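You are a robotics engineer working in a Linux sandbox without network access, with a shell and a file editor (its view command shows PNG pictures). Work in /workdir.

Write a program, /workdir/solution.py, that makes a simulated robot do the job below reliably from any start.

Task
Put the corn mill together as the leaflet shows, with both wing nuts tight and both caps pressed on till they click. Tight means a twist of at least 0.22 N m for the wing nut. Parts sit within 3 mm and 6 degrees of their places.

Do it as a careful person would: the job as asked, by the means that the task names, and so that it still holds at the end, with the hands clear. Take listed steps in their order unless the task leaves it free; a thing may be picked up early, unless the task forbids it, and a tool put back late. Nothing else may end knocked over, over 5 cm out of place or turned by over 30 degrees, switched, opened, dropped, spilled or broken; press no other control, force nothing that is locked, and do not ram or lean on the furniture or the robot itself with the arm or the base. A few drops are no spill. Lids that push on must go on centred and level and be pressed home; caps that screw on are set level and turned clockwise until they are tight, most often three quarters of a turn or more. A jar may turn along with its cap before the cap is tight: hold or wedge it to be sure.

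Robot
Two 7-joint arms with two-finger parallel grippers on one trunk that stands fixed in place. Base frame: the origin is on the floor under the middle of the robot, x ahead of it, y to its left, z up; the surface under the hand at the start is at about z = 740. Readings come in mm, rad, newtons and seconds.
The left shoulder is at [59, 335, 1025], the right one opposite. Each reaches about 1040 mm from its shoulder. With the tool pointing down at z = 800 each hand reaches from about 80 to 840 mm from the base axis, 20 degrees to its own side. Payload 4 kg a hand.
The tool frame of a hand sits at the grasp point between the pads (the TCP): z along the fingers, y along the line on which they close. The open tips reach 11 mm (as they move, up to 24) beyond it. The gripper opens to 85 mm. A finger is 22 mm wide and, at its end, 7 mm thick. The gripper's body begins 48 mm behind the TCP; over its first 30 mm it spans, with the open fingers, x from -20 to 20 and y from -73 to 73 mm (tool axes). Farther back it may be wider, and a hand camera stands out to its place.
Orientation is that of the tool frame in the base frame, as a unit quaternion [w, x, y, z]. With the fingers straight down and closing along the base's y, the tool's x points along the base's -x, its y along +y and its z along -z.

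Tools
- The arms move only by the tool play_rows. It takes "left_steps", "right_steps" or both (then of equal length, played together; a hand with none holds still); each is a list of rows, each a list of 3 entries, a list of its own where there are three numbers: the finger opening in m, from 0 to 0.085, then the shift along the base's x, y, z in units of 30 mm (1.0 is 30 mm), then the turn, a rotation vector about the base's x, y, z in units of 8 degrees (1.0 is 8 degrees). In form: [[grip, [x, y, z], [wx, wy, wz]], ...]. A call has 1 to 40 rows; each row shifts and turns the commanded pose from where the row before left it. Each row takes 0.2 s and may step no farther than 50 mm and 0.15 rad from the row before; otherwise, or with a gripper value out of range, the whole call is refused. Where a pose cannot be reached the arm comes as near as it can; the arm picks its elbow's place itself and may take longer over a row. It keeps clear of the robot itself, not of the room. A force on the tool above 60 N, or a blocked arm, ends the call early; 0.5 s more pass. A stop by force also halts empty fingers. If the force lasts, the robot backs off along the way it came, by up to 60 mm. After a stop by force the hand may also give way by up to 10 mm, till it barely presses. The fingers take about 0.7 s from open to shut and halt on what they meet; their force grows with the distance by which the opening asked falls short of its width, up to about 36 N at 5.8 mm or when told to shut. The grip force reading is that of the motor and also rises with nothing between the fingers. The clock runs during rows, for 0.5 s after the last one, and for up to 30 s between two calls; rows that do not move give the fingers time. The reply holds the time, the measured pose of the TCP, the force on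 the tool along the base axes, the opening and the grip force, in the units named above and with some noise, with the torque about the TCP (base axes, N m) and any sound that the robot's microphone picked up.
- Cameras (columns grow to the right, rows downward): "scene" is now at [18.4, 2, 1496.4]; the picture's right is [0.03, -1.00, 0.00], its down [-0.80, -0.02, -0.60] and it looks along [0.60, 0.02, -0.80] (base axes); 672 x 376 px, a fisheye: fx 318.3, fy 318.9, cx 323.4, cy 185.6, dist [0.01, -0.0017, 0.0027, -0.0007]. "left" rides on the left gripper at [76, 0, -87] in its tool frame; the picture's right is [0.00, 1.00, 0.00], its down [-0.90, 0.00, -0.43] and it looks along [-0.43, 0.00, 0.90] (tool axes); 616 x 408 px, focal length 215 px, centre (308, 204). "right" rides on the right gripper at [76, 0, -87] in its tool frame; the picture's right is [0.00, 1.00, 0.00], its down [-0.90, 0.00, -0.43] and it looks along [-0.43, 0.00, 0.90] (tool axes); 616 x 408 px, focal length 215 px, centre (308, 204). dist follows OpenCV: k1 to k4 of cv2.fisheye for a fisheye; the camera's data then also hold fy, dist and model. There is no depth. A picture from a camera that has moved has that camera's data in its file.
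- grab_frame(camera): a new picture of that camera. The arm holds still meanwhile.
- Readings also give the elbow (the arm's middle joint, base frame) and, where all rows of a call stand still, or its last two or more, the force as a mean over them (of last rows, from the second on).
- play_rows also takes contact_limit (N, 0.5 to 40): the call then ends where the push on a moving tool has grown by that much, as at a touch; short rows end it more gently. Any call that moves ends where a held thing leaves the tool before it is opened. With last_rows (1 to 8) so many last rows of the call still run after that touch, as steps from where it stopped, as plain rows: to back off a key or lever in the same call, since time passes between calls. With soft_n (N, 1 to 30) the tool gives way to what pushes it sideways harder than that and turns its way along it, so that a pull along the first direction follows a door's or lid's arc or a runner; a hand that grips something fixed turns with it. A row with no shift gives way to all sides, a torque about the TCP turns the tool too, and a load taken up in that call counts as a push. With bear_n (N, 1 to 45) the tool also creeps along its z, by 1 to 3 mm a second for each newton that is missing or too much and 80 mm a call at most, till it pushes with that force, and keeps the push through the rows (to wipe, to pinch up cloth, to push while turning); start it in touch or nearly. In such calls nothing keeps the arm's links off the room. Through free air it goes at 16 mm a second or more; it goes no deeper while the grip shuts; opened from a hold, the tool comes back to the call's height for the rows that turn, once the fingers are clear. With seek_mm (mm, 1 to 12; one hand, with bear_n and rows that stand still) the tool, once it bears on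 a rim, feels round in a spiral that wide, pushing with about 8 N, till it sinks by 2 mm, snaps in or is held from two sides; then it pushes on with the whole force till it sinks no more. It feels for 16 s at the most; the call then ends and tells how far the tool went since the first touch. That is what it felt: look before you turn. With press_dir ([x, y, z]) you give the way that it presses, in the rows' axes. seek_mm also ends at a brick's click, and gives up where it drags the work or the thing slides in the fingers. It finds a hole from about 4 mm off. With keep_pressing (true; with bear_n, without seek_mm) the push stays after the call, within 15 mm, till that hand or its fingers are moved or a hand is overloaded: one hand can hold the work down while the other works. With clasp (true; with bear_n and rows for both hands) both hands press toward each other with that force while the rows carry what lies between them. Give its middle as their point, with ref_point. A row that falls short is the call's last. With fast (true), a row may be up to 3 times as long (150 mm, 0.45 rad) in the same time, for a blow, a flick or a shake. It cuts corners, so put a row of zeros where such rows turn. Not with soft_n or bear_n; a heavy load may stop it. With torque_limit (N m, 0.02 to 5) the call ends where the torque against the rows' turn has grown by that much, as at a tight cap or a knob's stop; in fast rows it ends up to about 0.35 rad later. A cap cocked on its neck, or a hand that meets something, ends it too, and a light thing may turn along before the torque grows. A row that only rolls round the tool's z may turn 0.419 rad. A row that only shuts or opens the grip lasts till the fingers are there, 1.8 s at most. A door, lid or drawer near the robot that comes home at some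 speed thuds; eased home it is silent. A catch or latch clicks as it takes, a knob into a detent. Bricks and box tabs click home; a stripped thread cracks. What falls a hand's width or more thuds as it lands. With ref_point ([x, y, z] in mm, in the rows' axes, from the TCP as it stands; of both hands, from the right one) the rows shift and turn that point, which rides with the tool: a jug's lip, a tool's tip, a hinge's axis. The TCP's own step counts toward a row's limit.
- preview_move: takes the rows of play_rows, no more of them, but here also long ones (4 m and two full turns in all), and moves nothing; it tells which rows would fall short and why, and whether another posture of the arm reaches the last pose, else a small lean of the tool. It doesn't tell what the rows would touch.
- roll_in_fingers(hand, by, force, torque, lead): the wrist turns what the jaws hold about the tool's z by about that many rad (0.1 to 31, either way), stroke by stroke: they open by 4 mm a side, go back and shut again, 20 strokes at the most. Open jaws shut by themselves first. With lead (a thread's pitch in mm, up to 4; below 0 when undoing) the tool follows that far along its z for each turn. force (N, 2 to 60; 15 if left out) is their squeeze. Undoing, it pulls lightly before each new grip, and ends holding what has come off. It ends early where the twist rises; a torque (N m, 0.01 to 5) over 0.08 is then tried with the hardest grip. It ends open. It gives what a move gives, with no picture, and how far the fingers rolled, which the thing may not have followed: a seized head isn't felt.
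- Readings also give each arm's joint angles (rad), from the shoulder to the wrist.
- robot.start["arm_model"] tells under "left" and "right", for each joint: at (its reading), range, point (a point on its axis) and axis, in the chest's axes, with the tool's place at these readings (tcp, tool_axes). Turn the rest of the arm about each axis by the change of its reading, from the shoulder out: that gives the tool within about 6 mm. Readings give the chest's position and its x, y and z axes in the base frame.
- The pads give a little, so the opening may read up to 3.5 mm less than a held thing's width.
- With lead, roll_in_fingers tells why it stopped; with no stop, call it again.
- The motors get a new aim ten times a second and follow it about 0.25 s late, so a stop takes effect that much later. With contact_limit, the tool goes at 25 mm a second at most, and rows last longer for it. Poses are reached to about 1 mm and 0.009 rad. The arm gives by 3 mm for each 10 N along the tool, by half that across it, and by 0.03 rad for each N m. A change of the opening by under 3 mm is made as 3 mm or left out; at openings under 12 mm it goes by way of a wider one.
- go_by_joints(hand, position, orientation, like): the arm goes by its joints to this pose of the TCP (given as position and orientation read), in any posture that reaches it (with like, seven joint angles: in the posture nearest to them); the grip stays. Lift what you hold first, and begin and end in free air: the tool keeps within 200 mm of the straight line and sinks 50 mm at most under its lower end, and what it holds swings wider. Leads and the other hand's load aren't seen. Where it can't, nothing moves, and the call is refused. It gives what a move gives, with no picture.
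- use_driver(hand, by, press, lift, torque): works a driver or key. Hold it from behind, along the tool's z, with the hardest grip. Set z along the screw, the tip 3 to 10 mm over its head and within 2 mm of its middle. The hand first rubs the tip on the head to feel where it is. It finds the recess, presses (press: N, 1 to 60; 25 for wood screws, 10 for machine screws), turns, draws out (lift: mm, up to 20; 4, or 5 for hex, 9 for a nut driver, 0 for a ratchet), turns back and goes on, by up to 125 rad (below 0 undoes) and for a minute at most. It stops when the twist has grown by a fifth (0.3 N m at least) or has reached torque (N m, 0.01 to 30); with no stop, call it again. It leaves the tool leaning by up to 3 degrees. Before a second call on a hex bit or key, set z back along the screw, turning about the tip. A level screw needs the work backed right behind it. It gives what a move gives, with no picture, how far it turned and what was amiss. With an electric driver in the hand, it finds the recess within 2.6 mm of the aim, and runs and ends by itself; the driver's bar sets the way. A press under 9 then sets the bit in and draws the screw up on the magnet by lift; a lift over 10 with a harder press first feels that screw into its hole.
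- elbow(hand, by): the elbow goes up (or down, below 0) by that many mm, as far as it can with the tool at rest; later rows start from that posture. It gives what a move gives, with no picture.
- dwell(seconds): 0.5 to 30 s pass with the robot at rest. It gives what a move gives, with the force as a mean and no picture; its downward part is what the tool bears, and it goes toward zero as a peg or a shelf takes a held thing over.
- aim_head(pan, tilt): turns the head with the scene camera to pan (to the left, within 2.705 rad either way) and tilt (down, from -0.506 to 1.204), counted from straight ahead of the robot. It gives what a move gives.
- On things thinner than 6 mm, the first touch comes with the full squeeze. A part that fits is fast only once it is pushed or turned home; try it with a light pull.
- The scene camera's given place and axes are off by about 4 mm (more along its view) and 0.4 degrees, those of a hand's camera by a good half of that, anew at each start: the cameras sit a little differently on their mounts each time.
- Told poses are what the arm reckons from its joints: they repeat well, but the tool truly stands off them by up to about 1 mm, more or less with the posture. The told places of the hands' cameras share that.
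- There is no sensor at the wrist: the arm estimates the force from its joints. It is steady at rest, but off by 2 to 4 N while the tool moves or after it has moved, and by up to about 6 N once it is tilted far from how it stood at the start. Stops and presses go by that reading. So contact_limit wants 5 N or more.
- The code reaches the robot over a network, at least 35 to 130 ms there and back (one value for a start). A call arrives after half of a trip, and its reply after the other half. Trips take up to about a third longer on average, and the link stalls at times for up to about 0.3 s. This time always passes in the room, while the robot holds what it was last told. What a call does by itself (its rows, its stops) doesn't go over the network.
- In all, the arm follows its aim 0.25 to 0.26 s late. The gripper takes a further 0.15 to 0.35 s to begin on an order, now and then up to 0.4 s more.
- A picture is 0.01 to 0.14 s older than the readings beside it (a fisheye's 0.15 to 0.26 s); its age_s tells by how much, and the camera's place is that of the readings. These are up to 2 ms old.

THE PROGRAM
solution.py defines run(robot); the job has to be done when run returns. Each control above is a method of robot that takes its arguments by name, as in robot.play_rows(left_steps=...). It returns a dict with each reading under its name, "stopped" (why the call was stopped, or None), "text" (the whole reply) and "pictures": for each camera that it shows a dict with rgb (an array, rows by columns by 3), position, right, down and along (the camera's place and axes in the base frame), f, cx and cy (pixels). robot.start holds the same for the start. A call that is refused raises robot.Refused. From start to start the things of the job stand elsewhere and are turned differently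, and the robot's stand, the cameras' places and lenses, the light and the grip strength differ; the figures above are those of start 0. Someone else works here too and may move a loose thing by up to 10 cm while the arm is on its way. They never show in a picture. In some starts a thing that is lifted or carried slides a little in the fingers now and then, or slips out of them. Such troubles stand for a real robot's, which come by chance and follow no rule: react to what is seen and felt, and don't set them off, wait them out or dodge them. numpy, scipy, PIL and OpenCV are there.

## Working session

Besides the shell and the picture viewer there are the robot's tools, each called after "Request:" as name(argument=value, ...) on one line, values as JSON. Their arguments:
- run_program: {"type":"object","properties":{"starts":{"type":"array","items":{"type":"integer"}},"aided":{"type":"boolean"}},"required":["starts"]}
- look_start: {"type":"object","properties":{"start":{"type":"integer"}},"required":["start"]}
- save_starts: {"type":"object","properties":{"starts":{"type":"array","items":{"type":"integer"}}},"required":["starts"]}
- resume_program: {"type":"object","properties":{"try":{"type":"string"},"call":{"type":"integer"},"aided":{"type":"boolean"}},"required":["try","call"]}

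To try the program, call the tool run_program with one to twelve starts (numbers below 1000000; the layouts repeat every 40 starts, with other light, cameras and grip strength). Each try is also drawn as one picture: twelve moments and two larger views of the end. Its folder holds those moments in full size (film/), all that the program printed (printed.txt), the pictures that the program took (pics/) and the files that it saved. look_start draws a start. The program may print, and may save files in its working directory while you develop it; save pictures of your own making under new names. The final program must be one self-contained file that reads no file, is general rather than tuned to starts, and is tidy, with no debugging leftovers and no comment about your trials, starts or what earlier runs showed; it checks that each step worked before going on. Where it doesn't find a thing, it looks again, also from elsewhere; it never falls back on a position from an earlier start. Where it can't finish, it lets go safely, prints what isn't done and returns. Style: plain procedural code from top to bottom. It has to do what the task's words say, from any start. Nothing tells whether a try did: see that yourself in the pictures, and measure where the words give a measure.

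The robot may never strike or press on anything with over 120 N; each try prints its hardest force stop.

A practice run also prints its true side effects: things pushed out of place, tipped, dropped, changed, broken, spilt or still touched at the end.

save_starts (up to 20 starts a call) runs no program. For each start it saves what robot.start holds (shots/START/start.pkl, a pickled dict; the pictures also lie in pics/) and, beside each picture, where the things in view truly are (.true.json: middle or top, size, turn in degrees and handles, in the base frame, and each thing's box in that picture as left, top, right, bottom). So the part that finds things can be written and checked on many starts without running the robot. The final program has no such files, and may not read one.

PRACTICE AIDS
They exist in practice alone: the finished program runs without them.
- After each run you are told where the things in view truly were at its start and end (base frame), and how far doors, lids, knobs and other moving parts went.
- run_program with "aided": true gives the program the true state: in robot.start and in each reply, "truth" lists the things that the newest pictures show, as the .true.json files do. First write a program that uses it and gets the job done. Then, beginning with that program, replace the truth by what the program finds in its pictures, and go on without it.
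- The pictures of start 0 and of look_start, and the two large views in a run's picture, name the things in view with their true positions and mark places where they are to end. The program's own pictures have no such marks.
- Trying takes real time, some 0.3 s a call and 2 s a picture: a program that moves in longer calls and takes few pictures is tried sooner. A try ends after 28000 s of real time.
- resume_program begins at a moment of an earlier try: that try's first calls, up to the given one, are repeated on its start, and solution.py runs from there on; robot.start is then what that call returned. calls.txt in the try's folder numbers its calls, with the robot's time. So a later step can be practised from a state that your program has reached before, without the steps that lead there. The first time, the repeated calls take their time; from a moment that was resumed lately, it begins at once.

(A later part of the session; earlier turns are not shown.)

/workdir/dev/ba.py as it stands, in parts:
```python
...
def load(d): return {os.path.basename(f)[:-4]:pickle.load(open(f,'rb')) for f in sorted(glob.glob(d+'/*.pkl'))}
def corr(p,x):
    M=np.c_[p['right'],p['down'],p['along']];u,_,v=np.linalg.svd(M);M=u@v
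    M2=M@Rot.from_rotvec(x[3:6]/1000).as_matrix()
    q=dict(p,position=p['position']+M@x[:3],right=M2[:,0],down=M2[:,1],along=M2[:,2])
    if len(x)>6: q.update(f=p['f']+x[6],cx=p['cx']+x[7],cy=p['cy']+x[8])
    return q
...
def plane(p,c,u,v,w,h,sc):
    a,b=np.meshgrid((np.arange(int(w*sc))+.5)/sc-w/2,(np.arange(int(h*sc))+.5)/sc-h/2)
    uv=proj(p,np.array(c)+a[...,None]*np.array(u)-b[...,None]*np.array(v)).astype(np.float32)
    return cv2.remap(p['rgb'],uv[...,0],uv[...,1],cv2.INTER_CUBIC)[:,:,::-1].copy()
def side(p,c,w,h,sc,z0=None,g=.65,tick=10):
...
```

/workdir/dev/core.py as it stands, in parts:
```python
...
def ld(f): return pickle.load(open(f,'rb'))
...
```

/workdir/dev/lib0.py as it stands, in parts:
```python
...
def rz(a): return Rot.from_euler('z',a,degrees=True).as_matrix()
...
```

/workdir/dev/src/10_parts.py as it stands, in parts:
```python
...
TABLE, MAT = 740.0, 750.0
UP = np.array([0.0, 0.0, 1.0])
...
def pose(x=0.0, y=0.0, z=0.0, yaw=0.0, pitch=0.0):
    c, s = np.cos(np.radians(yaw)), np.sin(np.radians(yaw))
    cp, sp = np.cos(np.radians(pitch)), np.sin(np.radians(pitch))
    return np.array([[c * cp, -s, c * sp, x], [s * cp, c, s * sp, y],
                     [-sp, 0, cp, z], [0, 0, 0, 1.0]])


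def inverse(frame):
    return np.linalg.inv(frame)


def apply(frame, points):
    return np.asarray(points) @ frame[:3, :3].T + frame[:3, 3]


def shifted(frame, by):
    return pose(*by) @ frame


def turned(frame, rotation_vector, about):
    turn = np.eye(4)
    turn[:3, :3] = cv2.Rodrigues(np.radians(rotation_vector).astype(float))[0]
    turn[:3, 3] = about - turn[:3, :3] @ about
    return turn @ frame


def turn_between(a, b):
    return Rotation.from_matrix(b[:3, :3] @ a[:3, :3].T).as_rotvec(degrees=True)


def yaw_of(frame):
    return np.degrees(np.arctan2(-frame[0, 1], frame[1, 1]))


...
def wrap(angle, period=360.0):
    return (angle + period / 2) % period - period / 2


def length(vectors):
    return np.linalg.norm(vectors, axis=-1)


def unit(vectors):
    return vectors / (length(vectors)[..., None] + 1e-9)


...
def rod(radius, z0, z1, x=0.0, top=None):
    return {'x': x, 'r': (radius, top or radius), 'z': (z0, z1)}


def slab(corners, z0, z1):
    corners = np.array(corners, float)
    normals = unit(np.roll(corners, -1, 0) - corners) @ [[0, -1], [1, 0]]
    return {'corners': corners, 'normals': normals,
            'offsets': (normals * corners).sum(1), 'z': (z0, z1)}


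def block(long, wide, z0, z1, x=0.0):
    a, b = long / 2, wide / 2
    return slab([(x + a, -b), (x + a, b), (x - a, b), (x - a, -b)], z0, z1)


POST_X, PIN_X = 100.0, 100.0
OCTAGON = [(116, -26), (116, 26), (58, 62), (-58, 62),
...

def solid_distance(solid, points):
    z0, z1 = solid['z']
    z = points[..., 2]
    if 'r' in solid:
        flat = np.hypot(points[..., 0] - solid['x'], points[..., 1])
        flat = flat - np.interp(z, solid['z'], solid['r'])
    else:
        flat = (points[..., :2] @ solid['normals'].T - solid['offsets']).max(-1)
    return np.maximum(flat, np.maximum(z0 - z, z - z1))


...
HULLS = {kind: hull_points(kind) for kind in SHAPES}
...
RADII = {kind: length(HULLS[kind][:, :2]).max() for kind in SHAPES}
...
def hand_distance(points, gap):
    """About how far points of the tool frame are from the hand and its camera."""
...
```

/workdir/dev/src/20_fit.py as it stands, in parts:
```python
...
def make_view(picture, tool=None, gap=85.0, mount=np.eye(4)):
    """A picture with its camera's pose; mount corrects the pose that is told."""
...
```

View /tmp/m.png

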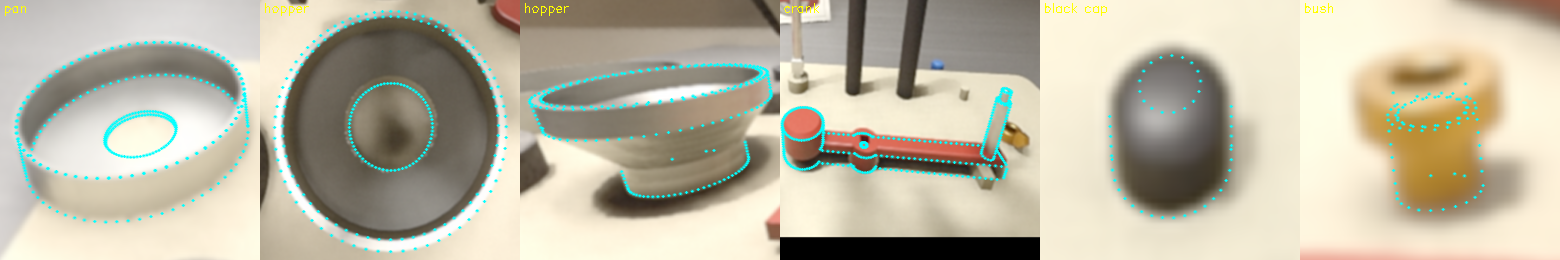

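```bash
cd /workdir/dev; python3 - <<'E'
from ba import *
D=load('../runs/004_start1')
def C(n):
    x=np.array([2.0,-.2,-3.1+.8,1,3.8,.3]) if n.startswith(('spindle','tube','washer','hub','pin','grip','cap','s4','s5','s6','s7','s8')) else np.array([.96,-1.65,-2.2+.8,-3.7,-1.7,1.6])
    p=corr(D[n],x);p['cx']-=.5;p['cy']-=.5;return p
u=rz(-95.7)@[1,0,0];v=rz(-95.7)@[0,1,0];c=np.array([450.1,-225.9,750])
def tk(im,sc):
    h,w=im.shape[:2];im=(np.clip(im/np.percentile(im,99),0,1)**.6*255).astype(np.uint8)
    for x in range(-100,101,10):
        cv2.line(im,(int(w/2+x*sc),0),(int(w/2+x*sc),12 if x==0 else 5),(255,0,0));cv2.line(im,(0,int(h/2+x*sc)),(12 if x==0 else 5,int(h/2+x*sc)),(255,0,0))
    return im
a=tk(plane(C('s4'),c+u*20+[0,0,40],u,[0,0,1],180,90,4),4)
b=tk(plane(C('hub_a'),c+u*20+[0,0,16],u,v,180,45,4),4);b2=tk(plane(C('pin_c'),c+u*20+[0,0,16],u,v,180,45,4),4)
r1=np.hstack([a,np.vstack([b,b2])])
r2=np.hstack([side(C('s8'),[535.5,-169.5,870],30,60,6),side(C('s6'),[535.5,-169.5,775],30,60,6),side(C('s6'),c+u*90+[0,0,55],30,60,6),side(C('s3'),[404,206,780],120,120,3),tk(plane(C('hopper_b'),[404,206,810],[0,-1,0],[1,0,0],120,120,3),3),side(C('s8'),[493.6,-92.8,895],30,60,6)])
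cv2.imwrite('/tmp/m.png',np.vstack([r1,r2]))
E
```

```text
(no output)
```

View /tmp/m.png

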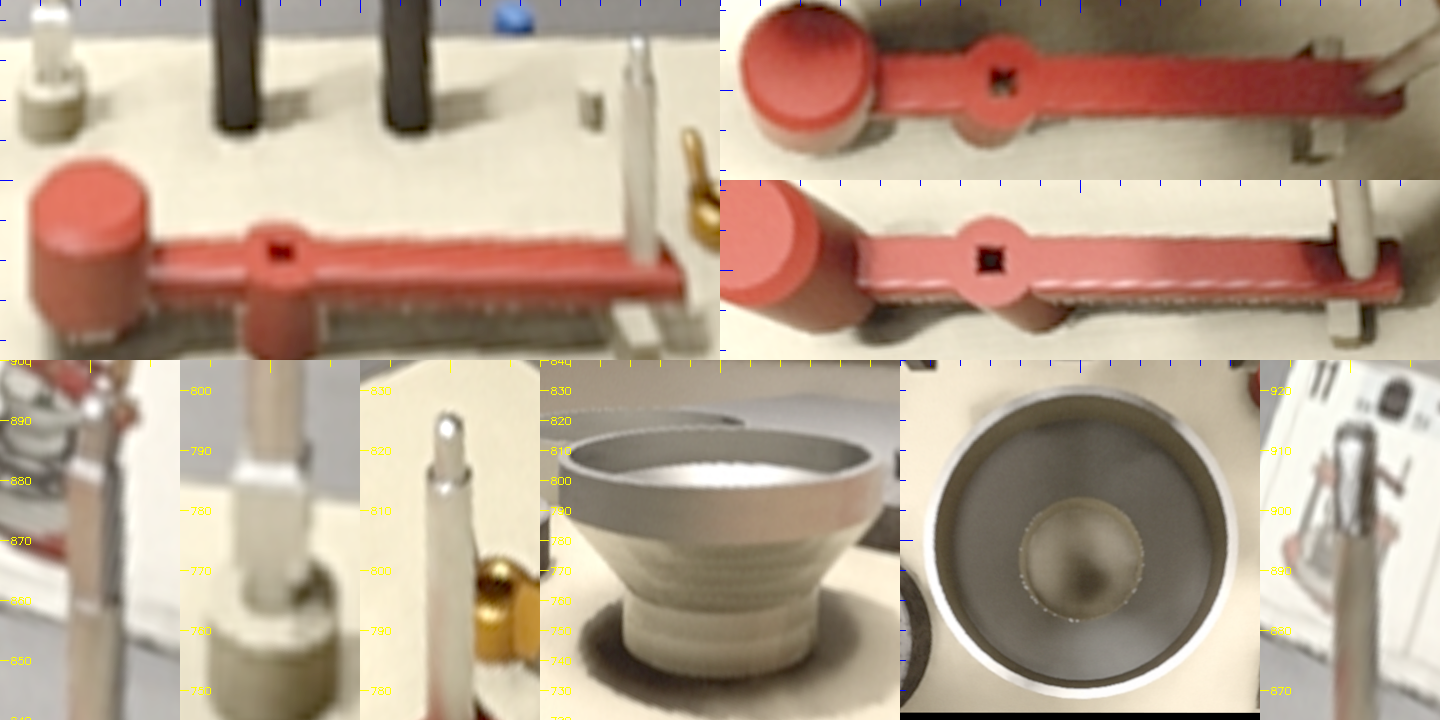

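```bash
cd /workdir/dev; python3 - <<'E'
s=open('src/10_parts.py').read()
a=s.index('POST_X, PIN_X =');b=s.index('def solid_distance')
s=s[:a]+'''POST_X, PIN_X = 98.0, 90.0
OCTAGON = [(115.5, -30), (115.5, 30), (60, 61.5), (-60, 61.5),
           (-115.5, 30), (-115.5, -30), (-60, -61.5), (60, -61.5)]

# Solids and holes of each part, from the middle of its foot.
SHAPES = {
    'base': ([slab(OCTAGON, 0, 15.4), rod(23, 15.4, 22), block(19.7, 19.7, 22, 31),
              rod(3.9, 15.4, 164.5, POST_X), rod(3.9, 15.4, 164.5, -POST_X)], []),
    'pan': ([rod(76, 0, 36)], [rod(73, 3, 37), rod(24.6, -1, 3.01)]),
    'bed stone': ([rod(49.8, 0, 23.5), rod(12.8, 23.5, 38)], [rod(7.3, 10, 39)]),
    'bush': ([rod(11, 12, 20), rod(6.7, 0, 12)], [rod(5.2, -1, 21)]),
    'spindle': ([rod(4.9, 0, 110), block(12, 12, 20, 37.5), block(7, 7, 110, 132.5),
                 rod(2.8, 132.5, 143.5)], []),
    'runner stone': ([rod(49.9, 0, 23.5), rod(27.3, 23.5, 38)],
                     [rod(21.2, 37.6, 39), block(12.6, 12.6, -1, 39)]),
    'worm': ([rod(11, 2, 26), rod(9.3, 0, 30)], [rod(5.3, -1, 31)]),
    'hopper': ([rod(52, 44, 60), rod(32, 14, 44, top=51.5), rod(32, 0, 14)],
               [rod(49, 44, 61), rod(29, 14, 44.01, top=49), rod(29, -1, 14.01)]),
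    'tube': ([rod(8.9, 0, 122)], [rod(4.9, -1, 123)]),
    'bridge': ([block(228, 32, 0, 10)],
               [rod(7.3, -1, 11), rod(4.6, -1, 11, POST_X), rod(4.6, -1, 11, -POST_X)]),
    'washer': ([rod(8, 0, 1.6)], [rod(4.3, -1, 3)]),
    'wing nut': ([rod(8.4, 0, 10), block(9.5, 3.8, 6, 19, 12.8), block(9.5, 3.8, 6, 19, -12.8)],
                 [rod(4.3, -1, 11)]),
    'crank': ([block(148, 14, 13, 20, 26), rod(15.8, 9, 33.5, -48), rod(11, 0, 20),
               rod(3.9, 20, 66, PIN_X), rod(2.5, 66, 75, PIN_X)], [block(7.6, 7.6, -1, 21)]),
    'black cap': ([rod(10.3, 0, 14), rod(10, 14, 18, top=5)], []),
    'grip': ([rod(11.9, 0, 43.5)], [rod(4.5, -1, 45)]),
    'blue cap': ([rod(8, 0, 13), rod(7.7, 13, 16, top=4)], []),
}


'''+s[b:]
open('src/10_parts.py','w').write(s)
E
cat > src/40_arm.py <<'E'


# ---------------------------------------------------------------- moving the arms

SIDES = {'left': 1, 'right': -1}
FINGERS_DOWN = np.diag([-1.0, 1.0, -1.0, 1.0])
CAMERA_AT = np.array([76.0, 0.0, -87.0])
CAMERA_LEAN = 25.5


def tool_pose(point, yaw, lean=0.0):
    """Fingers down, closing on a level line; a lean above 0 lowers the camera's side."""
    return pose(*point, yaw, -lean) @ FINGERS_DOWN


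def lean_of(tool):
    return np.degrees(np.arctan2(-tool[2, 0], -tool[2, 2]))


def tool_now(job, hand):
    tool = pose(*job['reply'][hand + '_position'])
    tool[:3, :3] = Rotation.from_quat(np.roll(job['reply'][hand + '_orientation'], -1)).as_matrix()
    return tool


def gap_now(job, hand):
    return job['reply'][hand + '_finger_gap']


def read_arm(start, hand):
    model = start['arm_model'][hand]
    points = np.array(model['point'])
    return {'shoulder': points[1] @ np.array(start['chest axes']) + start['chest position'],
            'upper': length(points[3] - points[1]), 'fore': length(points[5] - points[3]),
            'hand': length(model['tcp'] - points[5]), 'side': SIDES[hand],
            'roll sign': -np.sign(np.array(model['tool_axes'])[2] @ model['axis'][6])}


def to_wrist(arm, tool):
    return tool[:3, 3] - arm['hand'] * tool[:3, 2] - arm['shoulder']


def posture(arm, tool):
    """The arm's spare reach, and its wrist's twist, bend and roll with the elbow up."""
    wrist = to_wrist(arm, tool)
    spare = arm['upper'] + arm['fore'] - length(wrist)
    along = (arm['upper'] ** 2 - arm['fore'] ** 2 + wrist @ wrist) / (2 * length(wrist))
    left = unit(np.array([-wrist[1], wrist[0], 0]))
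    outward = unit(np.cross(unit(wrist), left) + 0.25 * arm['side'] * left)
    elbow = along * unit(wrist) + np.sqrt(max(arm['upper'] ** 2 - along ** 2, 0)) * outward
    forearm = unit(wrist - elbow)
    hinge = unit(np.cross(forearm, tool[:3, 2]))
    twist = np.arccos(np.clip(hinge @ np.cross(outward, unit(wrist)), -1, 1))
    bend = np.arccos(forearm @ tool[:3, 2])
    roll = np.arctan2(-hinge @ tool[:3, 0], hinge @ tool[:3, 1])
    return spare, np.degrees(twist), np.degrees(bend), wrap(180 - np.degrees(roll))


def strain(arm, tool):
    """0 for an easy pose, more toward the arm's limits, inf beyond them."""
    if not 270 < length(to_wrist(arm, tool)) < arm['upper'] + arm['fore'] - 10:
        return np.inf
    spare, twist, bend, roll = posture(arm, tool)
    if twist > 85 or not 22 < bend < 112 or abs(roll) > 168:
        return np.inf
    nearness = [(50 - spare) / 25, (spare - 420) / 40, (40 - bend) / 15, (abs(roll) - 150) / 20]
    return float((np.maximum(nearness, 0) ** 2).sum())


def within_reach(arm, tool):
    """The pose, drawn level toward the shoulder if the arm is too short for it."""
    wrist = to_wrist(arm, tool)
    limit = np.sqrt(max((arm['upper'] + arm['fore'] - 8) ** 2 - wrist[2] ** 2, 1))
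    return shifted(tool, -unit(wrist * [1, 1, 0]) * max(0, length(wrist[:2]) - limit))


def obstacles(job, *but):
    clouds = [apply(thing['pose'], HULLS[thing['kind']]) for thing in job['things']
              if thing['pose'] is not None and not any(thing is other for other in but)]
    return np.vstack([np.zeros((0, 3)), *clouds])


def clearance(cloud, tool, gap, load=None):
    """The room between the hand, with the part that it holds, and a cloud of points."""
    local = apply(inverse(tool), cloud)
    near = (abs(local[:, 0] - 25) < 110) & (abs(local[:, 1]) < 110) & (local[:, 2] < 60)
    room = hand_distance(local[near], gap).min(initial=35)
    if load:
        local = apply(inverse(load['held']), local)
        local = local[(length(local[:, :2]) < RADII[load['kind']] + 35) & (local[:, 2] > -35)]
        for solid in SHAPES[load['kind']][0]:
            room = solid_distance(solid, local).min(initial=room)
    return room


def rows_along(path, gap):
    """Rows that take the tool through the poses of path."""
    rows = []
    for a, b in zip(path, path[1:]):
        shift, turn = b[:3, 3] - a[:3, 3], turn_between(a, b)
        count = int(max(length(shift) / 48, length(turn) / 8.4)) + 1
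        rows += [[gap / 1000, (shift / count / 30).tolist(), (turn / count / 8).tolist()]] * count
    return rows


def still_rows(gap, count):
    return [[gap / 1000, [0, 0, 0], [0, 0, 0]]] * count


def play(job, hand, rows, **options):
    """Plays rows of any number; tells why they stopped, or None."""
    for first in range(0, len(rows), 40):
        job['reply'] = job['robot'].play_rows(**{hand + '_steps': rows[first:first + 40]}, **options)
        trace(job, hand, options)  # DBG
        if job['reply']['stopped']:
            break
    job['grip'][hand] = rows[-1][0] * 1000
    return job['reply']['stopped']


def move(job, hand, goal, step=20.0, **options):
    """A straight move."""
    start = tool_now(job, hand)
    shift, turn = goal[:3, 3] - start[:3, 3], turn_between(start, goal)
    shares = np.linspace(0, 1, int(length(shift) / step) + 2)
    path = [shifted(turned(start, turn * share, start[:3, 3]), shift * share) for share in shares]
    return play(job, hand, rows_along(path, job['grip'][hand]), **options)


def rise(job, hand, by, step=12.0):
    move(job, hand, within_reach(job['arms'][hand], shifted(tool_now(job, hand), by * UP)), step)


def set_grip(job, hand, gap):
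    play(job, hand, still_rows(gap, 1))


def arch(arm, start, goal, turn, height):
    """Poses that lead up from start, over at the height, turning, and down to goal."""
    a, b = start[:3, 3], goal[:3, 3]
    corners = np.array([[*a, 0], [*a[:2], height, 0], [*b[:2], height, 1], [*b, 1]])
    lean = lean_of(goal) - lean_of(start)
    path = [start]
    for first, last in zip(corners, corners[1:]):
        angle = np.hypot(turn, lean) * (last[3] - first[3])
        count = int(np.ceil(max(length(last[:3] - first[:3]) / 34, angle / 6.3) - 0.02))
        for share in np.linspace(0, 1, count + 1)[1:]:
            *point, done = first + (last - first) * (share - 0.05 * np.sin(2 * np.pi * share))
            tool = tool_pose(point, yaw_of(start) + turn * done, lean_of(start) + lean * done)
            path.append(within_reach(arm, tool))
    return path + [goal]


def travel(job, hand, goal, gap=None):
    """Takes the hand to goal over everything that is in the way; tells if it arrived."""
    arm, load = job['arms'][hand], job['loads'][hand]
    gap = job['grip'][hand] if gap is None else gap
    cloud = obstacles(job, load)
    for _ in range(2):
        start = tool_now(job, hand)
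        roll = arm['roll sign'] * np.degrees(job['reply'][hand + '_joint angles'][6])
        bearings = [np.degrees(np.arctan2(*to_wrist(arm, tool)[1::-1])) for tool in (start, goal)]
        rough = posture(arm, goal)[3] - roll + bearings[1] - bearings[0]
        turn = rough + wrap(yaw_of(goal) - yaw_of(start) - rough)
        wanted = min(22, *(clearance(cloud, tool, gap, load) - 1 for tool in (start, goal)))
        for extra in range(0, 330, 15):
            path = arch(arm, start, goal, turn, max(start[2, 3], goal[2, 3]) + extra)
            tools = path + [shifted(a, (b - a)[:3, 3] / 2) for a, b in zip(path, path[1:])]
            if all(clearance(cloud, tool, gap, load) >= wanted for tool in tools):
                break
        stopped = play(job, hand, rows_along(path, gap))
        tool = tool_now(job, hand)
        if length((tool - goal)[:3, 3]) < 4 and length(turn_between(tool, goal)) < 2:
            return True
        print('   travel short', hand, (tool - goal)[:3, 3].round(1), turn_between(tool, goal).round(1), job['reply'][hand + '_joint angles'], np.round(posture(arm, goal)))  # DBG
        if stopped:
            break
    return False


def use_hand(job, hand):
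    """Parks the other hand at its side, if that one was at work."""
    for other, side in SIDES.items():
        if other != hand and job['at work'] != hand:
            shoulder = job['arms'][other]['shoulder']
            travel(job, other, tool_pose(shoulder + [270, 260 * side, 75], 110 * side))
    job['at work'] = hand


def photograph(job, hand):
    picture = job['robot'].grab_frame(camera=hand)['pictures'][hand]
    view = make_view(picture, tool_now(job, hand), gap_now(job, hand), job['mounts'][hand])
    keep(job, hand, picture, view)  # DBG
    return view


def eye_pose(target, distance, yaw, lean, slant):
    """The tool's pose that sets its camera at a distance from target, slant off the vertical."""
    tool = tool_pose((0, 0, 0), yaw, lean)
    eye = target + distance * pose(yaw=yaw, pitch=-slant)[:3, 2]
    return shifted(tool, eye - apply(tool, CAMERA_AT))


def new_job(robot):
    return {'robot': robot, 'reply': robot.start, 'things': [], 'at work': None,
            'arms': {hand: read_arm(robot.start, hand) for hand in SIDES},
            'grip': dict.fromkeys(SIDES, 85.0), 'loads': dict.fromkeys(SIDES),
            'mounts': {hand: np.eye(4) for hand in SIDES}}
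E
cat > dbg.py <<'E'


np.set_printoptions(precision=2, suppress=True, linewidth=200)
DBG = {'n': 0, 'calls': 0, 'truth': None, 'last': None}
KNOWN = ('t:', 'left_', 'right_', 'chest', 'head pan', 'left joints', 'right joints')


def spy(robot):
    class Spy:
        start = robot.start
        Refused = robot.Refused
        def __getattr__(self, name):
            def call(**k):
                r = getattr(robot, name)(**k)
                DBG['calls'] += 1
                DBG['last'] = r
                return r
            return call
    return Spy()


def trace(job, hand, options):
    r = job['reply']
    extra = [l for l in r['text'].split('\n') if l and not l.startswith(KNOWN)]
    if options or extra or r['stopped']:
        print('    #%d' % DBG['calls'], r['t'], hand[0], {k: v for k, v in options.items() if k not in ('press_dir', 'ref_point')}, r[hand + '_position'], 'F', r[hand + '_force'], 'Tz', r[hand + '_torque'][2], 'gap', r[hand + '_finger_gap'], '|', ' / '.join(extra)[:260])


def keep(job, hand, picture, view):
    DBG['n'] += 1
    view['n'] = DBG['n']
    p = dict(picture, rgb=cv2.imencode('.png', picture['rgb'])[1])
    pickle.dump(dict(picture=p, hand=hand, tool=view['tool'], gap=view['gap'], mount=job['mounts'].get(hand, np.eye(4)), truth=DBG['last'].get('truth'), call=DBG['calls'],
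                     things=[dict(t) for t in job['things']]), open('v%03d.pkl' % DBG['n'], 'wb'))
E
cat >> core.py <<'E'
def lv(d,n,mount=None):
    r=ld(f'{d}/v{n:03d}.pkl');p=dict(r['picture'],rgb=cv2.imdecode(r['picture']['rgb'],1))
    v=make_view(p,r['tool'],r['gap'],r['mount'] if mount is None else mount);v.update(n=n,hand=r['hand'],truth=r['truth'],things=r['things'],call=r['call']);return v
def rundir(s): return sorted(glob.glob(f'/workdir/runs/*_start{s}'))[-1]
E
cat > build.py <<'E'
import sys,glob
src=''.join(open(f).read() for f in sorted(glob.glob('/workdir/dev/src/*.py')))
if sys.argv[1:]==['final']:
    src=''.join(l for l in src.splitlines(True) if not l.rstrip().endswith('# DBG'))
else:
    src+=open('/workdir/dev/dbg.py').read()+''.join('\n\n'+open(f).read() for f in sys.argv[1:])
compile(src,'s','exec');open('/workdir/solution.py','w').write(src);print(src.count('\n'),'lines')
E
cat > t_survey.py <<'E'
def run(robot):
    robot=spy(robot);job=new_job(robot)
    t=[t for t in robot.start['truth'] if t['name']=='corn mill base'][0]
    c=np.array([*t['centre'][:2],MAT])
    job['things'].append({'kind':'base','pose':pose(*c,t['yaw'])})
    use_hand(job,'left');use_hand(job,'right')
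    job['reply']=robot.aim_head(pan=0.15,tilt=0.95)
    r=robot.grab_frame(camera='scene');p=r['pictures']['scene'];keep(job,'scene',p,make_view(p));print(list(r),list(job['reply']['pictures']))
    for hand,side in SIDES.items():
        use_hand(job,hand);arm=job['arms'][hand]
        def shot(target,dist,yaws,slants=(10,20,30)):
            opts=[eye_pose(target,dist,y,l,s) for y in yaws for s in slants for l in (0,-15,15,-30,30) if -30<s-l-CAMERA_LEAN<1]
            opts=[o for o in opts if o[2,3]>955]
            costs=[strain(arm,o)+.05*i for i,o in enumerate(opts)]
            if min(costs)==np.inf: print('no pose',target,yaws);return
            g=opts[int(np.argmin(costs))];travel(job,hand,g);photograph(job,hand)
            print(hand,g[:3,3].round(),round(yaw_of(g)),round(lean_of(g)),np.round(posture(arm,g)),np.degrees(job['reply'][hand+'_joint angles']).round())
        for dx,dy in ((-150,420),(40,420),(40,220),(-150,220)):
            shot(c+[dx,dy*side,0],330,[side*a for a in (180,150,120,90,60,30)])
        for y in (270,180,90,0):
            shot(c+[-20,0,0],330,[side*(y+a) for a in (0,20,-20,40)],(15,5,25,-5))
E
python3 build.py t_survey.py; python3 - <<'E'
from core import *
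for s in range(4):
    d=ld(f'../shots/{s}/start.pkl');job={'reply':d}
    for h in SIDES:
        a=read_arm(d,h);print(np.round(posture(a,tool_now(job,h))),np.degrees(d[h+'_joint angles'][4:]).round(),a['roll sign'])
print(a,lean_of(tool_pose((0,0,0),40,20)),yaw_of(tool_pose((0,0,0),40,20)),apply(tool_pose((0,0,0),0,30),CAMERA_AT))
E
```

```text
695 lines
[172.  12.  79. 154.] [ 19.  81. 149.] -1.0
[ 194.   10.   84. -146.] [ 14.  84. 144.] 1.0
[170.  13.  74. 149.] [ 21.  76. 143.] -1.0
[ 190.   10.   84. -165.] [ 27.  89. 148.] 1.0
[208.  10.  83. 149.] [ 28.  89. 131.] -1.0
[ 154.   12.   76. -147.] [ 20.  77. 142.] 1.0
[223.  12.  70. 158.] [ 31.  77. 141.] -1.0
[ 182.   11.   82. -142.] [ 12.  82. 142.] 1.0
{'shoulder': array([  59.93, -335.53, 1024.8 ]), 'upper': np.float64(420.8150662702085), 'fore': np.float64(314.4191151949894), 'hand': np.float64(309.50012924068386), 'side': -1, 'roll sign': np.float64(1.0)} 20.0 40.0 [-109.32    0.     37.34]
```

```bash
cd /workdir/dev; sed -i 's/wrap(180 - np.degrees(roll))/wrap(np.degrees(roll) - 180)/' src/40_arm.py; python3 build.py t_survey.py
```

```text
695 lines
```

Request:
run_program(starts=[4,6,8,19], aided=true)

```text
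start 4: the program ran to its end; ended at 77 s after 39 calls; force stops 2, the hardest at 65 N; side effects: none; picture: runs/007_start4/film.png
truly, at the start (base frame, mm): corn mill base middle [463.0, 149.0, 832.0], turned -87.0 degrees; masa pan middle [477.0, 553.0, 768.0], turned -90.0 degrees; furrowed bed stone middle [467.0, 337.0, 769.0], turned 88.0 degrees; bronze bush middle [349.0, 228.0, 760.0], turned -87.0 degrees; bronze bush middle [351.0, 178.0, 760.0], turned -87.0 degrees; steel spindle middle [522.0, -18.0, 822.0], turned -87.0 degrees; runner stone middle [247.0, 471.0, 769.0], turned -169.0 degrees; feed worm middle [354.0, 123.0, 765.0], turned -87.0 degrees; corn hopper middle [291.0, 331.0, 780.0], turned 60.0 degrees; spacer tube middle [525.0, -78.0, 811.0], turned -87.0 degrees; spacer tube middle [527.0, -133.0, 811.0], turned -87.0 degrees; bridge bar middle [294.0, 120.0, 762.0], turned -87.0 degrees; washer middle [303.0, -60.0, 758.0], turned -87.0 degrees; washer middle [306.0, -110.0, 758.0], turned -87.0 degrees; crank arm middle [446.0, -105.0, 788.0], turned -87.0 degrees; wooden crank grip middle [591.0, -180.0, 762.0], turned -48.0 degrees
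truly, at the end (base frame, mm): corn mill base middle [463.0, 149.0, 832.0], turned -87.0 degrees; masa pan middle [477.0, 553.0, 768.0], turned -90.0 degrees; furrowed bed stone middle [467.0, 337.0, 769.0], turned 88.0 degrees; bronze bush middle [349.0, 228.0, 760.0], turned -87.0 degrees; bronze bush middle [351.0, 178.0, 760.0], turned -87.0 degrees; steel spindle middle [522.0, -18.0, 822.0], turned -87.0 degrees; runner stone middle [247.0, 471.0, 769.0], turned -169.0 degrees; feed worm middle [354.0, 123.0, 765.0], turned -87.0 degrees; corn hopper middle [291.0, 331.0, 780.0], turned 60.0 degrees; spacer tube middle [525.0, -78.0, 811.0], turned -87.0 degrees; spacer tube middle [527.0, -133.0, 811.0], turned -87.0 degrees; bridge bar middle [294.0, 120.0, 762.0], turned -87.0 degrees; washer middle [303.0, -60.0, 758.0], turned -87.0 degrees; washer middle [306.0, -110.0, 758.0], turned -87.0 degrees; crank arm middle [446.0, -105.0, 788.0], turned -87.0 degrees; wooden crank grip middle [591.0, -180.0, 762.0], turned -48.0 degrees
far: 2, the hardest at 65 N
left [443. 158. 982.] -90 0 [239.  13.  66. 128.] [  30.   19.    9.   96.   -3.   65. -111.]
    #17 36.2 l {} [452.8, 149.2, 982.1] F [-2.1, 0.0, -0.4] Tz -0.12 gap 85.2 | stops so far: 2, the hardest at 65 N
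left [452. 149. 982.] 180 0 [228.  13.  67.  38.] [ 18.  21.  -9.  93.   3.  66. -28.]
    #19 40.1 l {} [442.6, 139.7, 981.4] F [0.3, -0.3, -0.8] Tz 0.03 gap 85.2 | stops so far: 2, the hardest at 65 N
left [443. 140. 982.] 90 0 [232.  13.  67. -50.] [  6.  22. -29.  94.  11.  66.  53.]
    #21 44.3 l {} [433.3, 149.1, 981.6] F [-0.5, -0.9, -1.4] Tz -0.04 gap 85.2 | stops so far: 2, the hardest at 65 N
left [434. 149. 982.] 0 0 [ 242.   13.   66. -140.] [ -8.  25. -49.  96.  21.  68. 134.]
    #23 49.7 l {} [333.1, 594.3, 1099.7] F [0.8, -0.2, -0.8] Tz -0.21 gap 85.2 | stops so far: 2, the hardest at 65 N
    #24 53.8 r {} [293.5, -272.5, 986.6] F [0.2, 2.7, -0.2] Tz 0.11 gap 85.2 | stops so far: 2, the hardest at 65 N
right [ 294. -271.  988.] -180 0 [371.  10.  63. -31.] [-25.  -6. -34. 123.  -4.  62.  -7.]
    #26 56.1 r {} [484.7, -271.4, 988.4] F [-2.2, 0.7, -3.1] Tz 0.09 gap 85.2 | stops so far: 2, the hardest at 65 N
right [ 484. -271.  988.] -180 0 [228.  13.  68. -21.] [-16.  23. -34.  93.  14.  68. -21.]
    #28 58.3 r {} [484.6, -70.6, 988.0] F [-3.1, 0.6, 0.2] Tz 0.25 gap 85.2 | stops so far: 2, the hardest at 65 N
right [484. -71. 988.] -180 0 [167.  13.  73. -43.] [ 11.  32. -34.  79.  18.  74. -46.]
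    #30 60.5 r {} [293.6, -71.6, 987.9] F [-0.1, 1.4, -1.3] Tz 0.04 gap 85.2 | stops so far: 2, the hardest at 65 N
right [294. -71. 988.] -180 0 [290.  12.  65. -63.] [ 14.  13. -40. 107.   9.  64. -58.]
    #32 64.6 r {} [443.0, 140.2, 982.2] F [-0.5, -0.6, 0.9] Tz 0.1 gap 85.2 | stops so far: 2, the hardest at 65 N
right [443. 140. 982.] 90 0 [  70.   13.   85. -148.] [  45.   45.  -14.   51.   10.   85. -145.]
    #34 68.6 r {} [452.0, 148.4, 981.3] F [-1.5, 0.7, -0.6] Tz 0.15 gap 85.2 | stops so far: 2, the hardest at 65 N
right [452. 149. 982.] -180 0 [ 58.  13.  87. -57.] [ 40.  50. -31.  47.  23.  88. -62.]
    #36 72.6 r {} [443.1, 159.0, 981.8] F [-0.5, 0.3, -2.9] Tz 0.18 gap 85.2 | stops so far: 2, the hardest at 65 N
right [443. 158. 982.] -90 0 [57. 13. 87. 32.] [ 37.  54. -48.  45.  37.  92.  21.]
    #38 76.6 r {} [433.7, 148.8, 982.1] F [-1.1, -0.1, -2.9] Tz 0.18 gap 85.2 | stops so far: 2, the hardest at 65 N
right [434. 149. 982.] 0 0 [ 69.  13.  85. 121.] [ 32.  56. -63.  50.  47.  94. 105.]

start 6: the program ran to its end; ended at 74 s after 41 calls; force stops 0; side effects: none; picture: runs/007_start6/film.png
truly, at the start (base frame, mm): corn mill base middle [496.0, 91.0, 832.0], turned -88.0 degrees; masa pan middle [493.0, 460.0, 768.0], turned 173.0 degrees; furrowed bed stone middle [554.0, 294.0, 769.0], turned 81.0 degrees; bronze bush middle [389.0, 54.0, 761.0], turned -177.0 degrees; bronze bush middle [452.0, 242.0, 760.0], turned 25.0 degrees; steel spindle middle [553.0, -76.0, 822.0], turned -88.0 degrees; runner stone middle [284.0, 399.0, 769.0], turned 179.0 degrees; feed worm middle [411.0, 260.0, 765.0], turned 88.0 degrees; corn hopper middle [293.0, 249.0, 780.0], turned 100.0 degrees; spacer tube middle [555.0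, -136.0, 811.0], turned -88.0 degrees; spacer tube middle [558.0, -191.0, 811.0], turned -88.0 degrees; bridge bar middle [327.0, 64.0, 762.0], turned -88.0 degrees; washer middle [334.0, -116.0, 758.0], turned -88.0 degrees; washer middle [336.0, -166.0, 758.0], turned -88.0 degrees; crank arm middle [476.0, -163.0, 788.0], turned -88.0 degrees; wooden crank grip middle [402.0, -227.0, 772.0], turned 56.0 degrees
truly, at the end (base frame, mm): corn mill base middle [496.0, 91.0, 832.0], turned -88.0 degrees; masa pan middle [493.0, 460.0, 768.0], turned 173.0 degrees; furrowed bed stone middle [554.0, 294.0, 769.0], turned 81.0 degrees; bronze bush middle [389.0, 54.0, 761.0], turned -177.0 degrees; bronze bush middle [452.0, 242.0, 760.0], turned 25.0 degrees; steel spindle middle [553.0, -76.0, 822.0], turned -88.0 degrees; runner stone middle [284.0, 399.0, 769.0], turned 179.0 degrees; feed worm middle [411.0, 260.0, 765.0], turned 88.0 degrees; corn hopper middle [293.0, 249.0, 780.0], turned 100.0 degrees; spacer tube middle [555.0, -136.0, 811.0], turned -88.0 degrees; spacer tube middle [558.0, -191.0, 811.0], turned -88.0 degrees; bridge bar middle [327.0, 64.0, 762.0], turned -88.0 degrees; washer middle [334.0, -116.0, 758.0], turned -88.0 degrees; washer middle [336.0, -166.0, 758.0], turned -88.0 degrees; crank arm middle [476.0, -163.0, 788.0], turned -88.0 degrees; wooden crank grip middle [402.0, -227.0, 772.0], turned 56.0 degrees
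   travel short right [ 1.7  4.9 -1. ] [ 1.  -0.3 -0.5] [-0.721, 0.147, 0.042, 1.531, 0.01, 1.456, 1.991] [198.  10.  85. 103.]
   travel short right [ 1.8  5.3 -0.7] [ 0.8 -0.1 -0.5] [-0.723, 0.147, 0.044, 1.529, 0.005, 1.459, 1.995] [198.  10.  85. 103.]
['stopped', 'text', 'taken', 'truth', 'pictures'] []
   travel short right [ 1.8  4.6 -1.1] [ 1.4 -0.2 -0.4] [-0.719, 0.145, 0.044, 1.534, 0.01, 1.45, 1.991] [198.  10.  85. 103.]
   travel short right [ 1.8  5.2 -0.7] [ 0.9  0.1 -0.8] [-0.724, 0.145, 0.047, 1.532, 0.002, 1.454, 2.005] [198.  10.  85. 103.]
left [327. 511. 988.] 180 0 [314.  12.  64. -20.] [ 79. -14. 103. 113.  16.  64.  17.]
left [517. 511. 988.] 180 0 [175.  13.  72. -11.] [123. -37. 122.  83.  32.  77.  -3.]
left [517. 311. 988.] 180 0 [206.  13.  70.  14.] [144. -32. 122.  90.  28.  74. -26.]
left [327. 311. 988.] 180 0 [356.  11.  63.  19.] [106.  10. 114. 121. -10.  64.  13.]
left [476. 100. 982.] -90 0 [195.  13.  70. 130.] [ 72.  47.  85.  87. -47.  89. -77.]
left [485.  91. 982.] 180 0 [184.  13.  71.  40.] [ 65.  37.  63.  84. -34.  79.  -0.]
left [476.  82. 982.] 90 0 [187.  13.  70. -48.] [ 56.  30.  40.  85. -20.  72.  77.]
left [467.  91. 982.] 0 0 [ 198.   13.   69. -138.] [ 43.  25.  18.  86.  -8.  69. 156.]
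   travel short right [ -7.5 -19.4   3.1] [-1.   4.1  1.9] [-0.606, -0.096, -0.45, 2.131, -0.08, 1.03, 0.159] [353.  11.  63. -17.]
right [ 327. -329.  988.] -180 0 [353.  11.  63. -17.] [-31.  -1. -31. 118.  -0.  62.   1.]
right [ 517. -329.  988.] -180 0 [203.  13.  70. -13.] [-21.  27. -31.  87.  14.  70. -12.]
right [ 517. -129.  988.] -180 0 [164.  13.  73. -35.] [  5.  32. -31.  78.  17.  74. -38.]
right [ 327. -129.  988.] -180 0 [301.  12.  64. -52.] [  5.  10. -36. 109.   7.  63. -44.]
right [476.  82. 982.] 90 0 [  89.   13.   82. -143.] [  38.   42.  -14.   58.   10.   81. -140.]
right [485.  91. 982.] -180 0 [ 77.  13.  84. -52.] [ 31.  47. -33.  54.  23.  84. -57.]
right [476. 100. 982.] -90 0 [76. 13. 84. 36.] [ 27.  51. -51.  54.  38.  89.  23.]
right [467.  91. 982.] 0 0 [ 89.  13.  82. 126.] [ 22.  55. -67.  57.  49.  93. 107.]

start 8: the program ran to its end; ended at 75 s after 38 calls; force stops 0; side effects: none; picture: runs/007_start8/film.png
truly, at the start (base frame, mm): corn mill base middle [604.0, 162.0, 832.0], turned 102.0 degrees; masa pan middle [558.0, 575.0, 768.0], turned -117.0 degrees; furrowed bed stone middle [572.0, 384.0, 769.0], turned -119.0 degrees; bronze bush middle [448.0, 238.0, 760.0], turned -87.0 degrees; bronze bush middle [451.0, 188.0, 760.0], turned -87.0 degrees; steel spindle middle [621.0, -8.0, 822.0], turned -87.0 degrees; runner stone middle [389.0, 481.0, 769.0], turned -87.0 degrees; feed worm middle [453.0, 113.0, 765.0], turned -113.0 degrees; corn hopper middle [359.0, 346.0, 780.0], turned -5.0 degrees; spacer tube middle [624.0, -68.0, 811.0], turned -87.0 degrees; spacer tube middle [627.0, -123.0, 811.0], turned -87.0 degrees; bridge bar middle [393.0, 130.0, 762.0], turned -87.0 degrees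; washer middle [403.0, -49.0, 758.0], turned -87.0 degrees; washer middle [405.0, -99.0, 758.0], turned -87.0 degrees; crank arm middle [477.0, -253.0, 788.0], turned 94.0 degrees; wooden crank grip middle [561.0, -195.0, 772.0], turned 5.0 degrees
truly, at the end (base frame, mm): corn mill base middle [604.0, 162.0, 832.0], turned 102.0 degrees; masa pan middle [558.0, 575.0, 768.0], turned -117.0 degrees; furrowed bed stone middle [572.0, 384.0, 769.0], turned -119.0 degrees; bronze bush middle [448.0, 238.0, 760.0], turned -87.0 degrees; bronze bush middle [451.0, 188.0, 760.0], turned -87.0 degrees; steel spindle middle [621.0, -8.0, 822.0], turned -87.0 degrees; runner stone middle [389.0, 481.0, 769.0], turned -87.0 degrees; feed worm middle [453.0, 113.0, 765.0], turned -113.0 degrees; corn hopper middle [359.0, 346.0, 780.0], turned -5.0 degrees; spacer tube middle [624.0, -68.0, 811.0], turned -87.0 degrees; spacer tube middle [627.0, -123.0, 811.0], turned -87.0 degrees; bridge bar middle [393.0, 130.0, 762.0], turned -87.0 degrees; washer middle [403.0, -49.0, 758.0], turned -87.0 degrees; washer middle [405.0, -99.0, 758.0], turned -87.0 degrees; crank arm middle [477.0, -253.0, 788.0], turned 94.0 degrees; wooden crank grip middle [561.0, -195.0, 772.0], turned 5.0 degrees
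20.  81.  -7.]
    #12 24.3 l {} [435.1, 381.9, 988.0] F [1.1, -0.2, 0.2] Tz -0.03 gap 85.1 | stops so far: 2
left [435. 382. 988.] 180 0 [266.  13.  66.   6.] [-34.  16. -34. 102.  10.  65.  -2.]
    #14 28.6 l {} [584.9, 171.7, 981.8] F [0.2, -0.3, 0.3] Tz 0.24 gap 85.1 | stops so far: 2
left [584. 171. 982.] -90 0 [123.  13.  77. 116.] [   9.   36.  -14.   68.    8.   77. -112.]
    #16 32.8 l {} [592.9, 162.1, 981.5] F [0.2, -1.0, 1.1] Tz 0.09 gap 85.1 | stops so far: 2
left [593. 162. 982.] 180 0 [112.  13.  79.  27.] [  1.  41. -34.  65.  22.  80. -32.]
    #18 36.8 l {} [584.1, 152.8, 982.4] F [-0.4, 0.1, 0.2] Tz 0.01 gap 85.1 | stops so far: 2
left [584. 153. 982.] 90 0 [117.  13.  78. -62.] [ -6.  46. -55.  66.  37.  84.  47.]
    #20 40.8 l {} [574.7, 161.6, 981.5] F [1.3, 0.2, 1.0] Tz 0.03 gap 85.1 | stops so far: 2
left [575. 162. 982.] 0 0 [ 128.   13.   77. -152.] [-12.  53. -74.  69.  50.  91. 128.]
    #22 46.4 l {} [326.5, 594.3, 1100.4] F [0.4, -0.4, 0.5] Tz 0.0 gap 85.1 | stops so far: 2
    #23 50.6 r {} [434.9, -259.3, 987.5] F [-0.3, -1.7, 0.1] Tz 0.01 gap 85.1 | stops so far: 2
right [ 435. -258.  988.] -180 0 [265.  13.  66. -25.] [ 14.  13.   5. 103.  -1.  63.  -9.]
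    #25 52.8 r {} [624.9, -258.0, 987.2] F [0.8, -2.5, 0.3] Tz 0.08 gap 85.1 | stops so far: 2
right [ 625. -258.  988.] -180 0 [103.  13.  80. -16.] [10. 38.  5. 62. -3. 80. -5.]
    #27 55.2 r {} [625.5, -57.1, 988.3] F [-0.9, -1.6, 0.1] Tz 0.04 gap 85.1 | stops so far: 2
right [625. -58. 988.] -180 0 [ 49.  13.  90. -32.] [ 28.  48.   5.  43.  -3.  89. -24.]
    #29 57.5 r {} [435.1, -59.0, 987.9] F [0.0, -1.7, 0.0] Tz 0.01 gap 85.1 | stops so far: 2
right [435. -58. 988.] -180 0 [195.  13.  71. -48.] [ 39.  23.   5.  88.  -2.  69. -34.]
    #31 61.8 r {} [585.0, 118.3, 984.6] F [0.8, 0.7, -0.7] Tz 0.17 gap 85.1 | stops so far: 2
right [584. 118. 985.] 90 15 [  42.    2.   80. -130.] [  41.   51.   19.   40.  -28.   83. -118.]
    #33 66.3 r {} [503.8, 162.2, 975.8] F [-1.5, -0.3, 0.3] Tz 0.09 gap 85.1 | stops so far: 2
right [504. 162. 975.] -180 -15 [ 70.  27.  76. -63.] [ 61.  46.  19.  53.  -3.  73. -48.]
    #35 70.5 r {} [584.6, 82.7, 975.1] F [-0.6, -2.7, 1.2] Tz -0.04 gap 85.1 | stops so far: 2
right [584.  82. 975.] -90 -15 [64.  1. 75. 53.] [ 27.  48. -13.  49.  -3.  75.  55.]
    #37 75.0 r {} [540.2, 162.2, 984.1] F [-0.6, -1.7, -2.0] Tz 0.03 gap 85.1 | stops so far: 2
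right [540. 162. 985.] 0 15 [ 46.  26.  81. 122.] [ 47.  50. -13.  43.  23.  79. 123.]

start 19: the program ran to its end; ended at 92 s after 41 calls; force stops 0; side effects: none; picture: runs/007_start19/film.png
truly, at the start (base frame, mm): corn mill base middle [740.0, 79.0, 832.0], turned 78.0 degrees; masa pan middle [740.0, 459.0, 768.0], turned 136.0 degrees; furrowed bed stone middle [739.0, 273.0, 769.0], turned -94.0 degrees; bronze bush middle [600.0, 164.0, 760.0], turned 134.0 degrees; bronze bush middle [581.0, 121.0, 760.0], turned -94.0 degrees; steel spindle middle [727.0, -94.0, 822.0], turned -94.0 degrees; runner stone middle [556.0, 471.0, 769.0], turned -108.0 degrees; feed worm middle [577.0, 66.0, 765.0], turned -94.0 degrees; corn hopper middle [509.0, 282.0, 780.0], turned -12.0 degrees; spacer tube middle [723.0, -154.0, 811.0], turned -94.0 degrees; spacer tube middle [719.0, -209.0, 811.0], turned -94.0 degrees; bridge bar middle [517.0, 70.0, 762.0], turned -94.0 degrees; washer middle [505.0, -109.0, 758.0], turned -94.0 degrees; washer middle [502.0, -159.0, 758.0], turned -94.0 degrees; crank arm middle [641.0, -171.0, 788.0], turned -94.0 degrees; wooden crank grip middle [461.0, -312.0, 772.0], turned -128.0 degrees
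truly, at the end (base frame, mm): corn mill base middle [740.0, 79.0, 832.0], turned 78.0 degrees; masa pan middle [740.0, 459.0, 768.0], turned 136.0 degrees; furrowed bed stone middle [739.0, 273.0, 769.0], turned -94.0 degrees; bronze bush middle [600.0, 164.0, 760.0], turned 134.0 degrees; bronze bush middle [581.0, 121.0, 760.0], turned -94.0 degrees; steel spindle middle [727.0, -94.0, 822.0], turned -94.0 degrees; runner stone middle [556.0, 471.0, 769.0], turned -108.0 degrees; feed worm middle [577.0, 66.0, 765.0], turned -94.0 degrees; corn hopper middle [509.0, 282.0, 780.0], turned -12.0 degrees; spacer tube middle [723.0, -154.0, 811.0], turned -94.0 degrees; spacer tube middle [719.0, -209.0, 811.0], turned -94.0 degrees; bridge bar middle [517.0, 70.0, 762.0], turned -94.0 degrees; crank arm middle [641.0, -171.0, 788.0], turned -94.0 degrees; wooden crank grip middle [461.0, -312.0, 772.0], turned -128.0 degrees; wing nut middle [735.0, -275.0, 760.0], turned 92.0 degrees; wing nut middle [627.0, -283.0, 760.0], turned 156.0 degrees
   travel short right [ 1.3  4.1 -1.1] [ 1.1 -0.4 -0.6] [-0.78, 0.147, -0.028, 1.529, 0.021, 1.457, 1.983] [198.  10.  85. 103.]
   travel short right [ 1.7  4.6 -0.8] [ 0.7 -0.2 -0.3] [-0.782, 0.15, -0.024, 1.525, 0.014, 1.461, 1.983] [198.  10.  85. 103.]
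['stopped', 'text', 'taken', 'truth', 'pictures'] []
   travel short right [ 1.9  4.9 -0.6] [ 0.6 -0.  -0.4] [-0.784, 0.148, -0.023, 1.525, 0.01, 1.459, 1.988] [198.  10.  85. 103.]
   travel short right [ 1.2  3.8 -1.2] [ 1.2 -0.1 -0.7] [-0.778, 0.147, -0.023, 1.532, 0.021, 1.452, 1.988] [198.  10.  85. 103.]
left [571. 499. 988.] 180 0 [132.  13.  77.  -8.] [-23.  34.  -9.  70.   5.  76.  15.]
left [786. 499. 971.] 180 -15 [ 24.  11.  79. -10.] [-16.  58.  -8.  29.   3.  79.  12.]
left [786. 299. 971.] 180 -15 [42. 15. 74.  9.] [ 1. 52. -5. 41.  6. 72. -5.]
left [571. 299. 988.] 180 0 [153.  13.  74.  14.] [-2. 31. -9. 76.  5. 74. -7.]
left [705. 120. 985.] -70 15 [ 50.   1.  79. 127.] [  16.   49.   10.   44.  -21.   80. -117.]
left [698.  79. 975.] 180 -15 [72. 21. 70. 34.] [ 26.  45.   4.  54.   4.  67. -24.]
left [720. 130. 965.] 90 -30 [ 40.  16.  82. -84.] [ -5.  59. -34.  38.  -1.  81.  78.]
left [676.  79. 985.] 0 15 [  86.   22.   69. -145.] [ 13.  45. -28.  57.  29.  70. 141.]
   travel short right [ -6.1 -17.6   3.6] [-0.2  3.7  1.9] [0.136, 0.469, 0.312, 1.442, -0.162, 1.192, 0.161] [156.  13.  74. -10.]
right [ 571. -341.  988.] -180 0 [156.  13.  74. -10.] [ 9. 30. 17. 78. -9. 74.  8.]
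right [ 786. -341.  971.] -180 -15 [44. 14. 73. -5.] [  4.  52.  17.  40. -15.  74.   7.]
right [ 732. -113.  998.] -30 30 [ 74.  42.  71. 107.] [ 34.  46.  14.  53.  16.  65. 119.]
right [ 571. -141.  988.] -180 0 [124.  13.  78. -30.] [ 35.  36.  28.  70. -16.  78.  -8.]
right [692.  46. 985.] 50 15 [  24.    9.   80. -163.] [  39.   57.   43.   33.  -44.   84. -147.]
right [669.  79. 965.] -180 -30 [ 86.  40.  59. -60.] [ 60.  51.  45.  59. -20.  54. -28.]
right [703.  31. 965.] -110 -30 [72. 10. 58. 51.] [ 21.  50.   2.  53. -29.  61.  61.]
right [679.  64. 985.] 20 15 [ 27.  18.  80. 161.] [ 34.  54.   1.  33.   3.  78. 166.]
```

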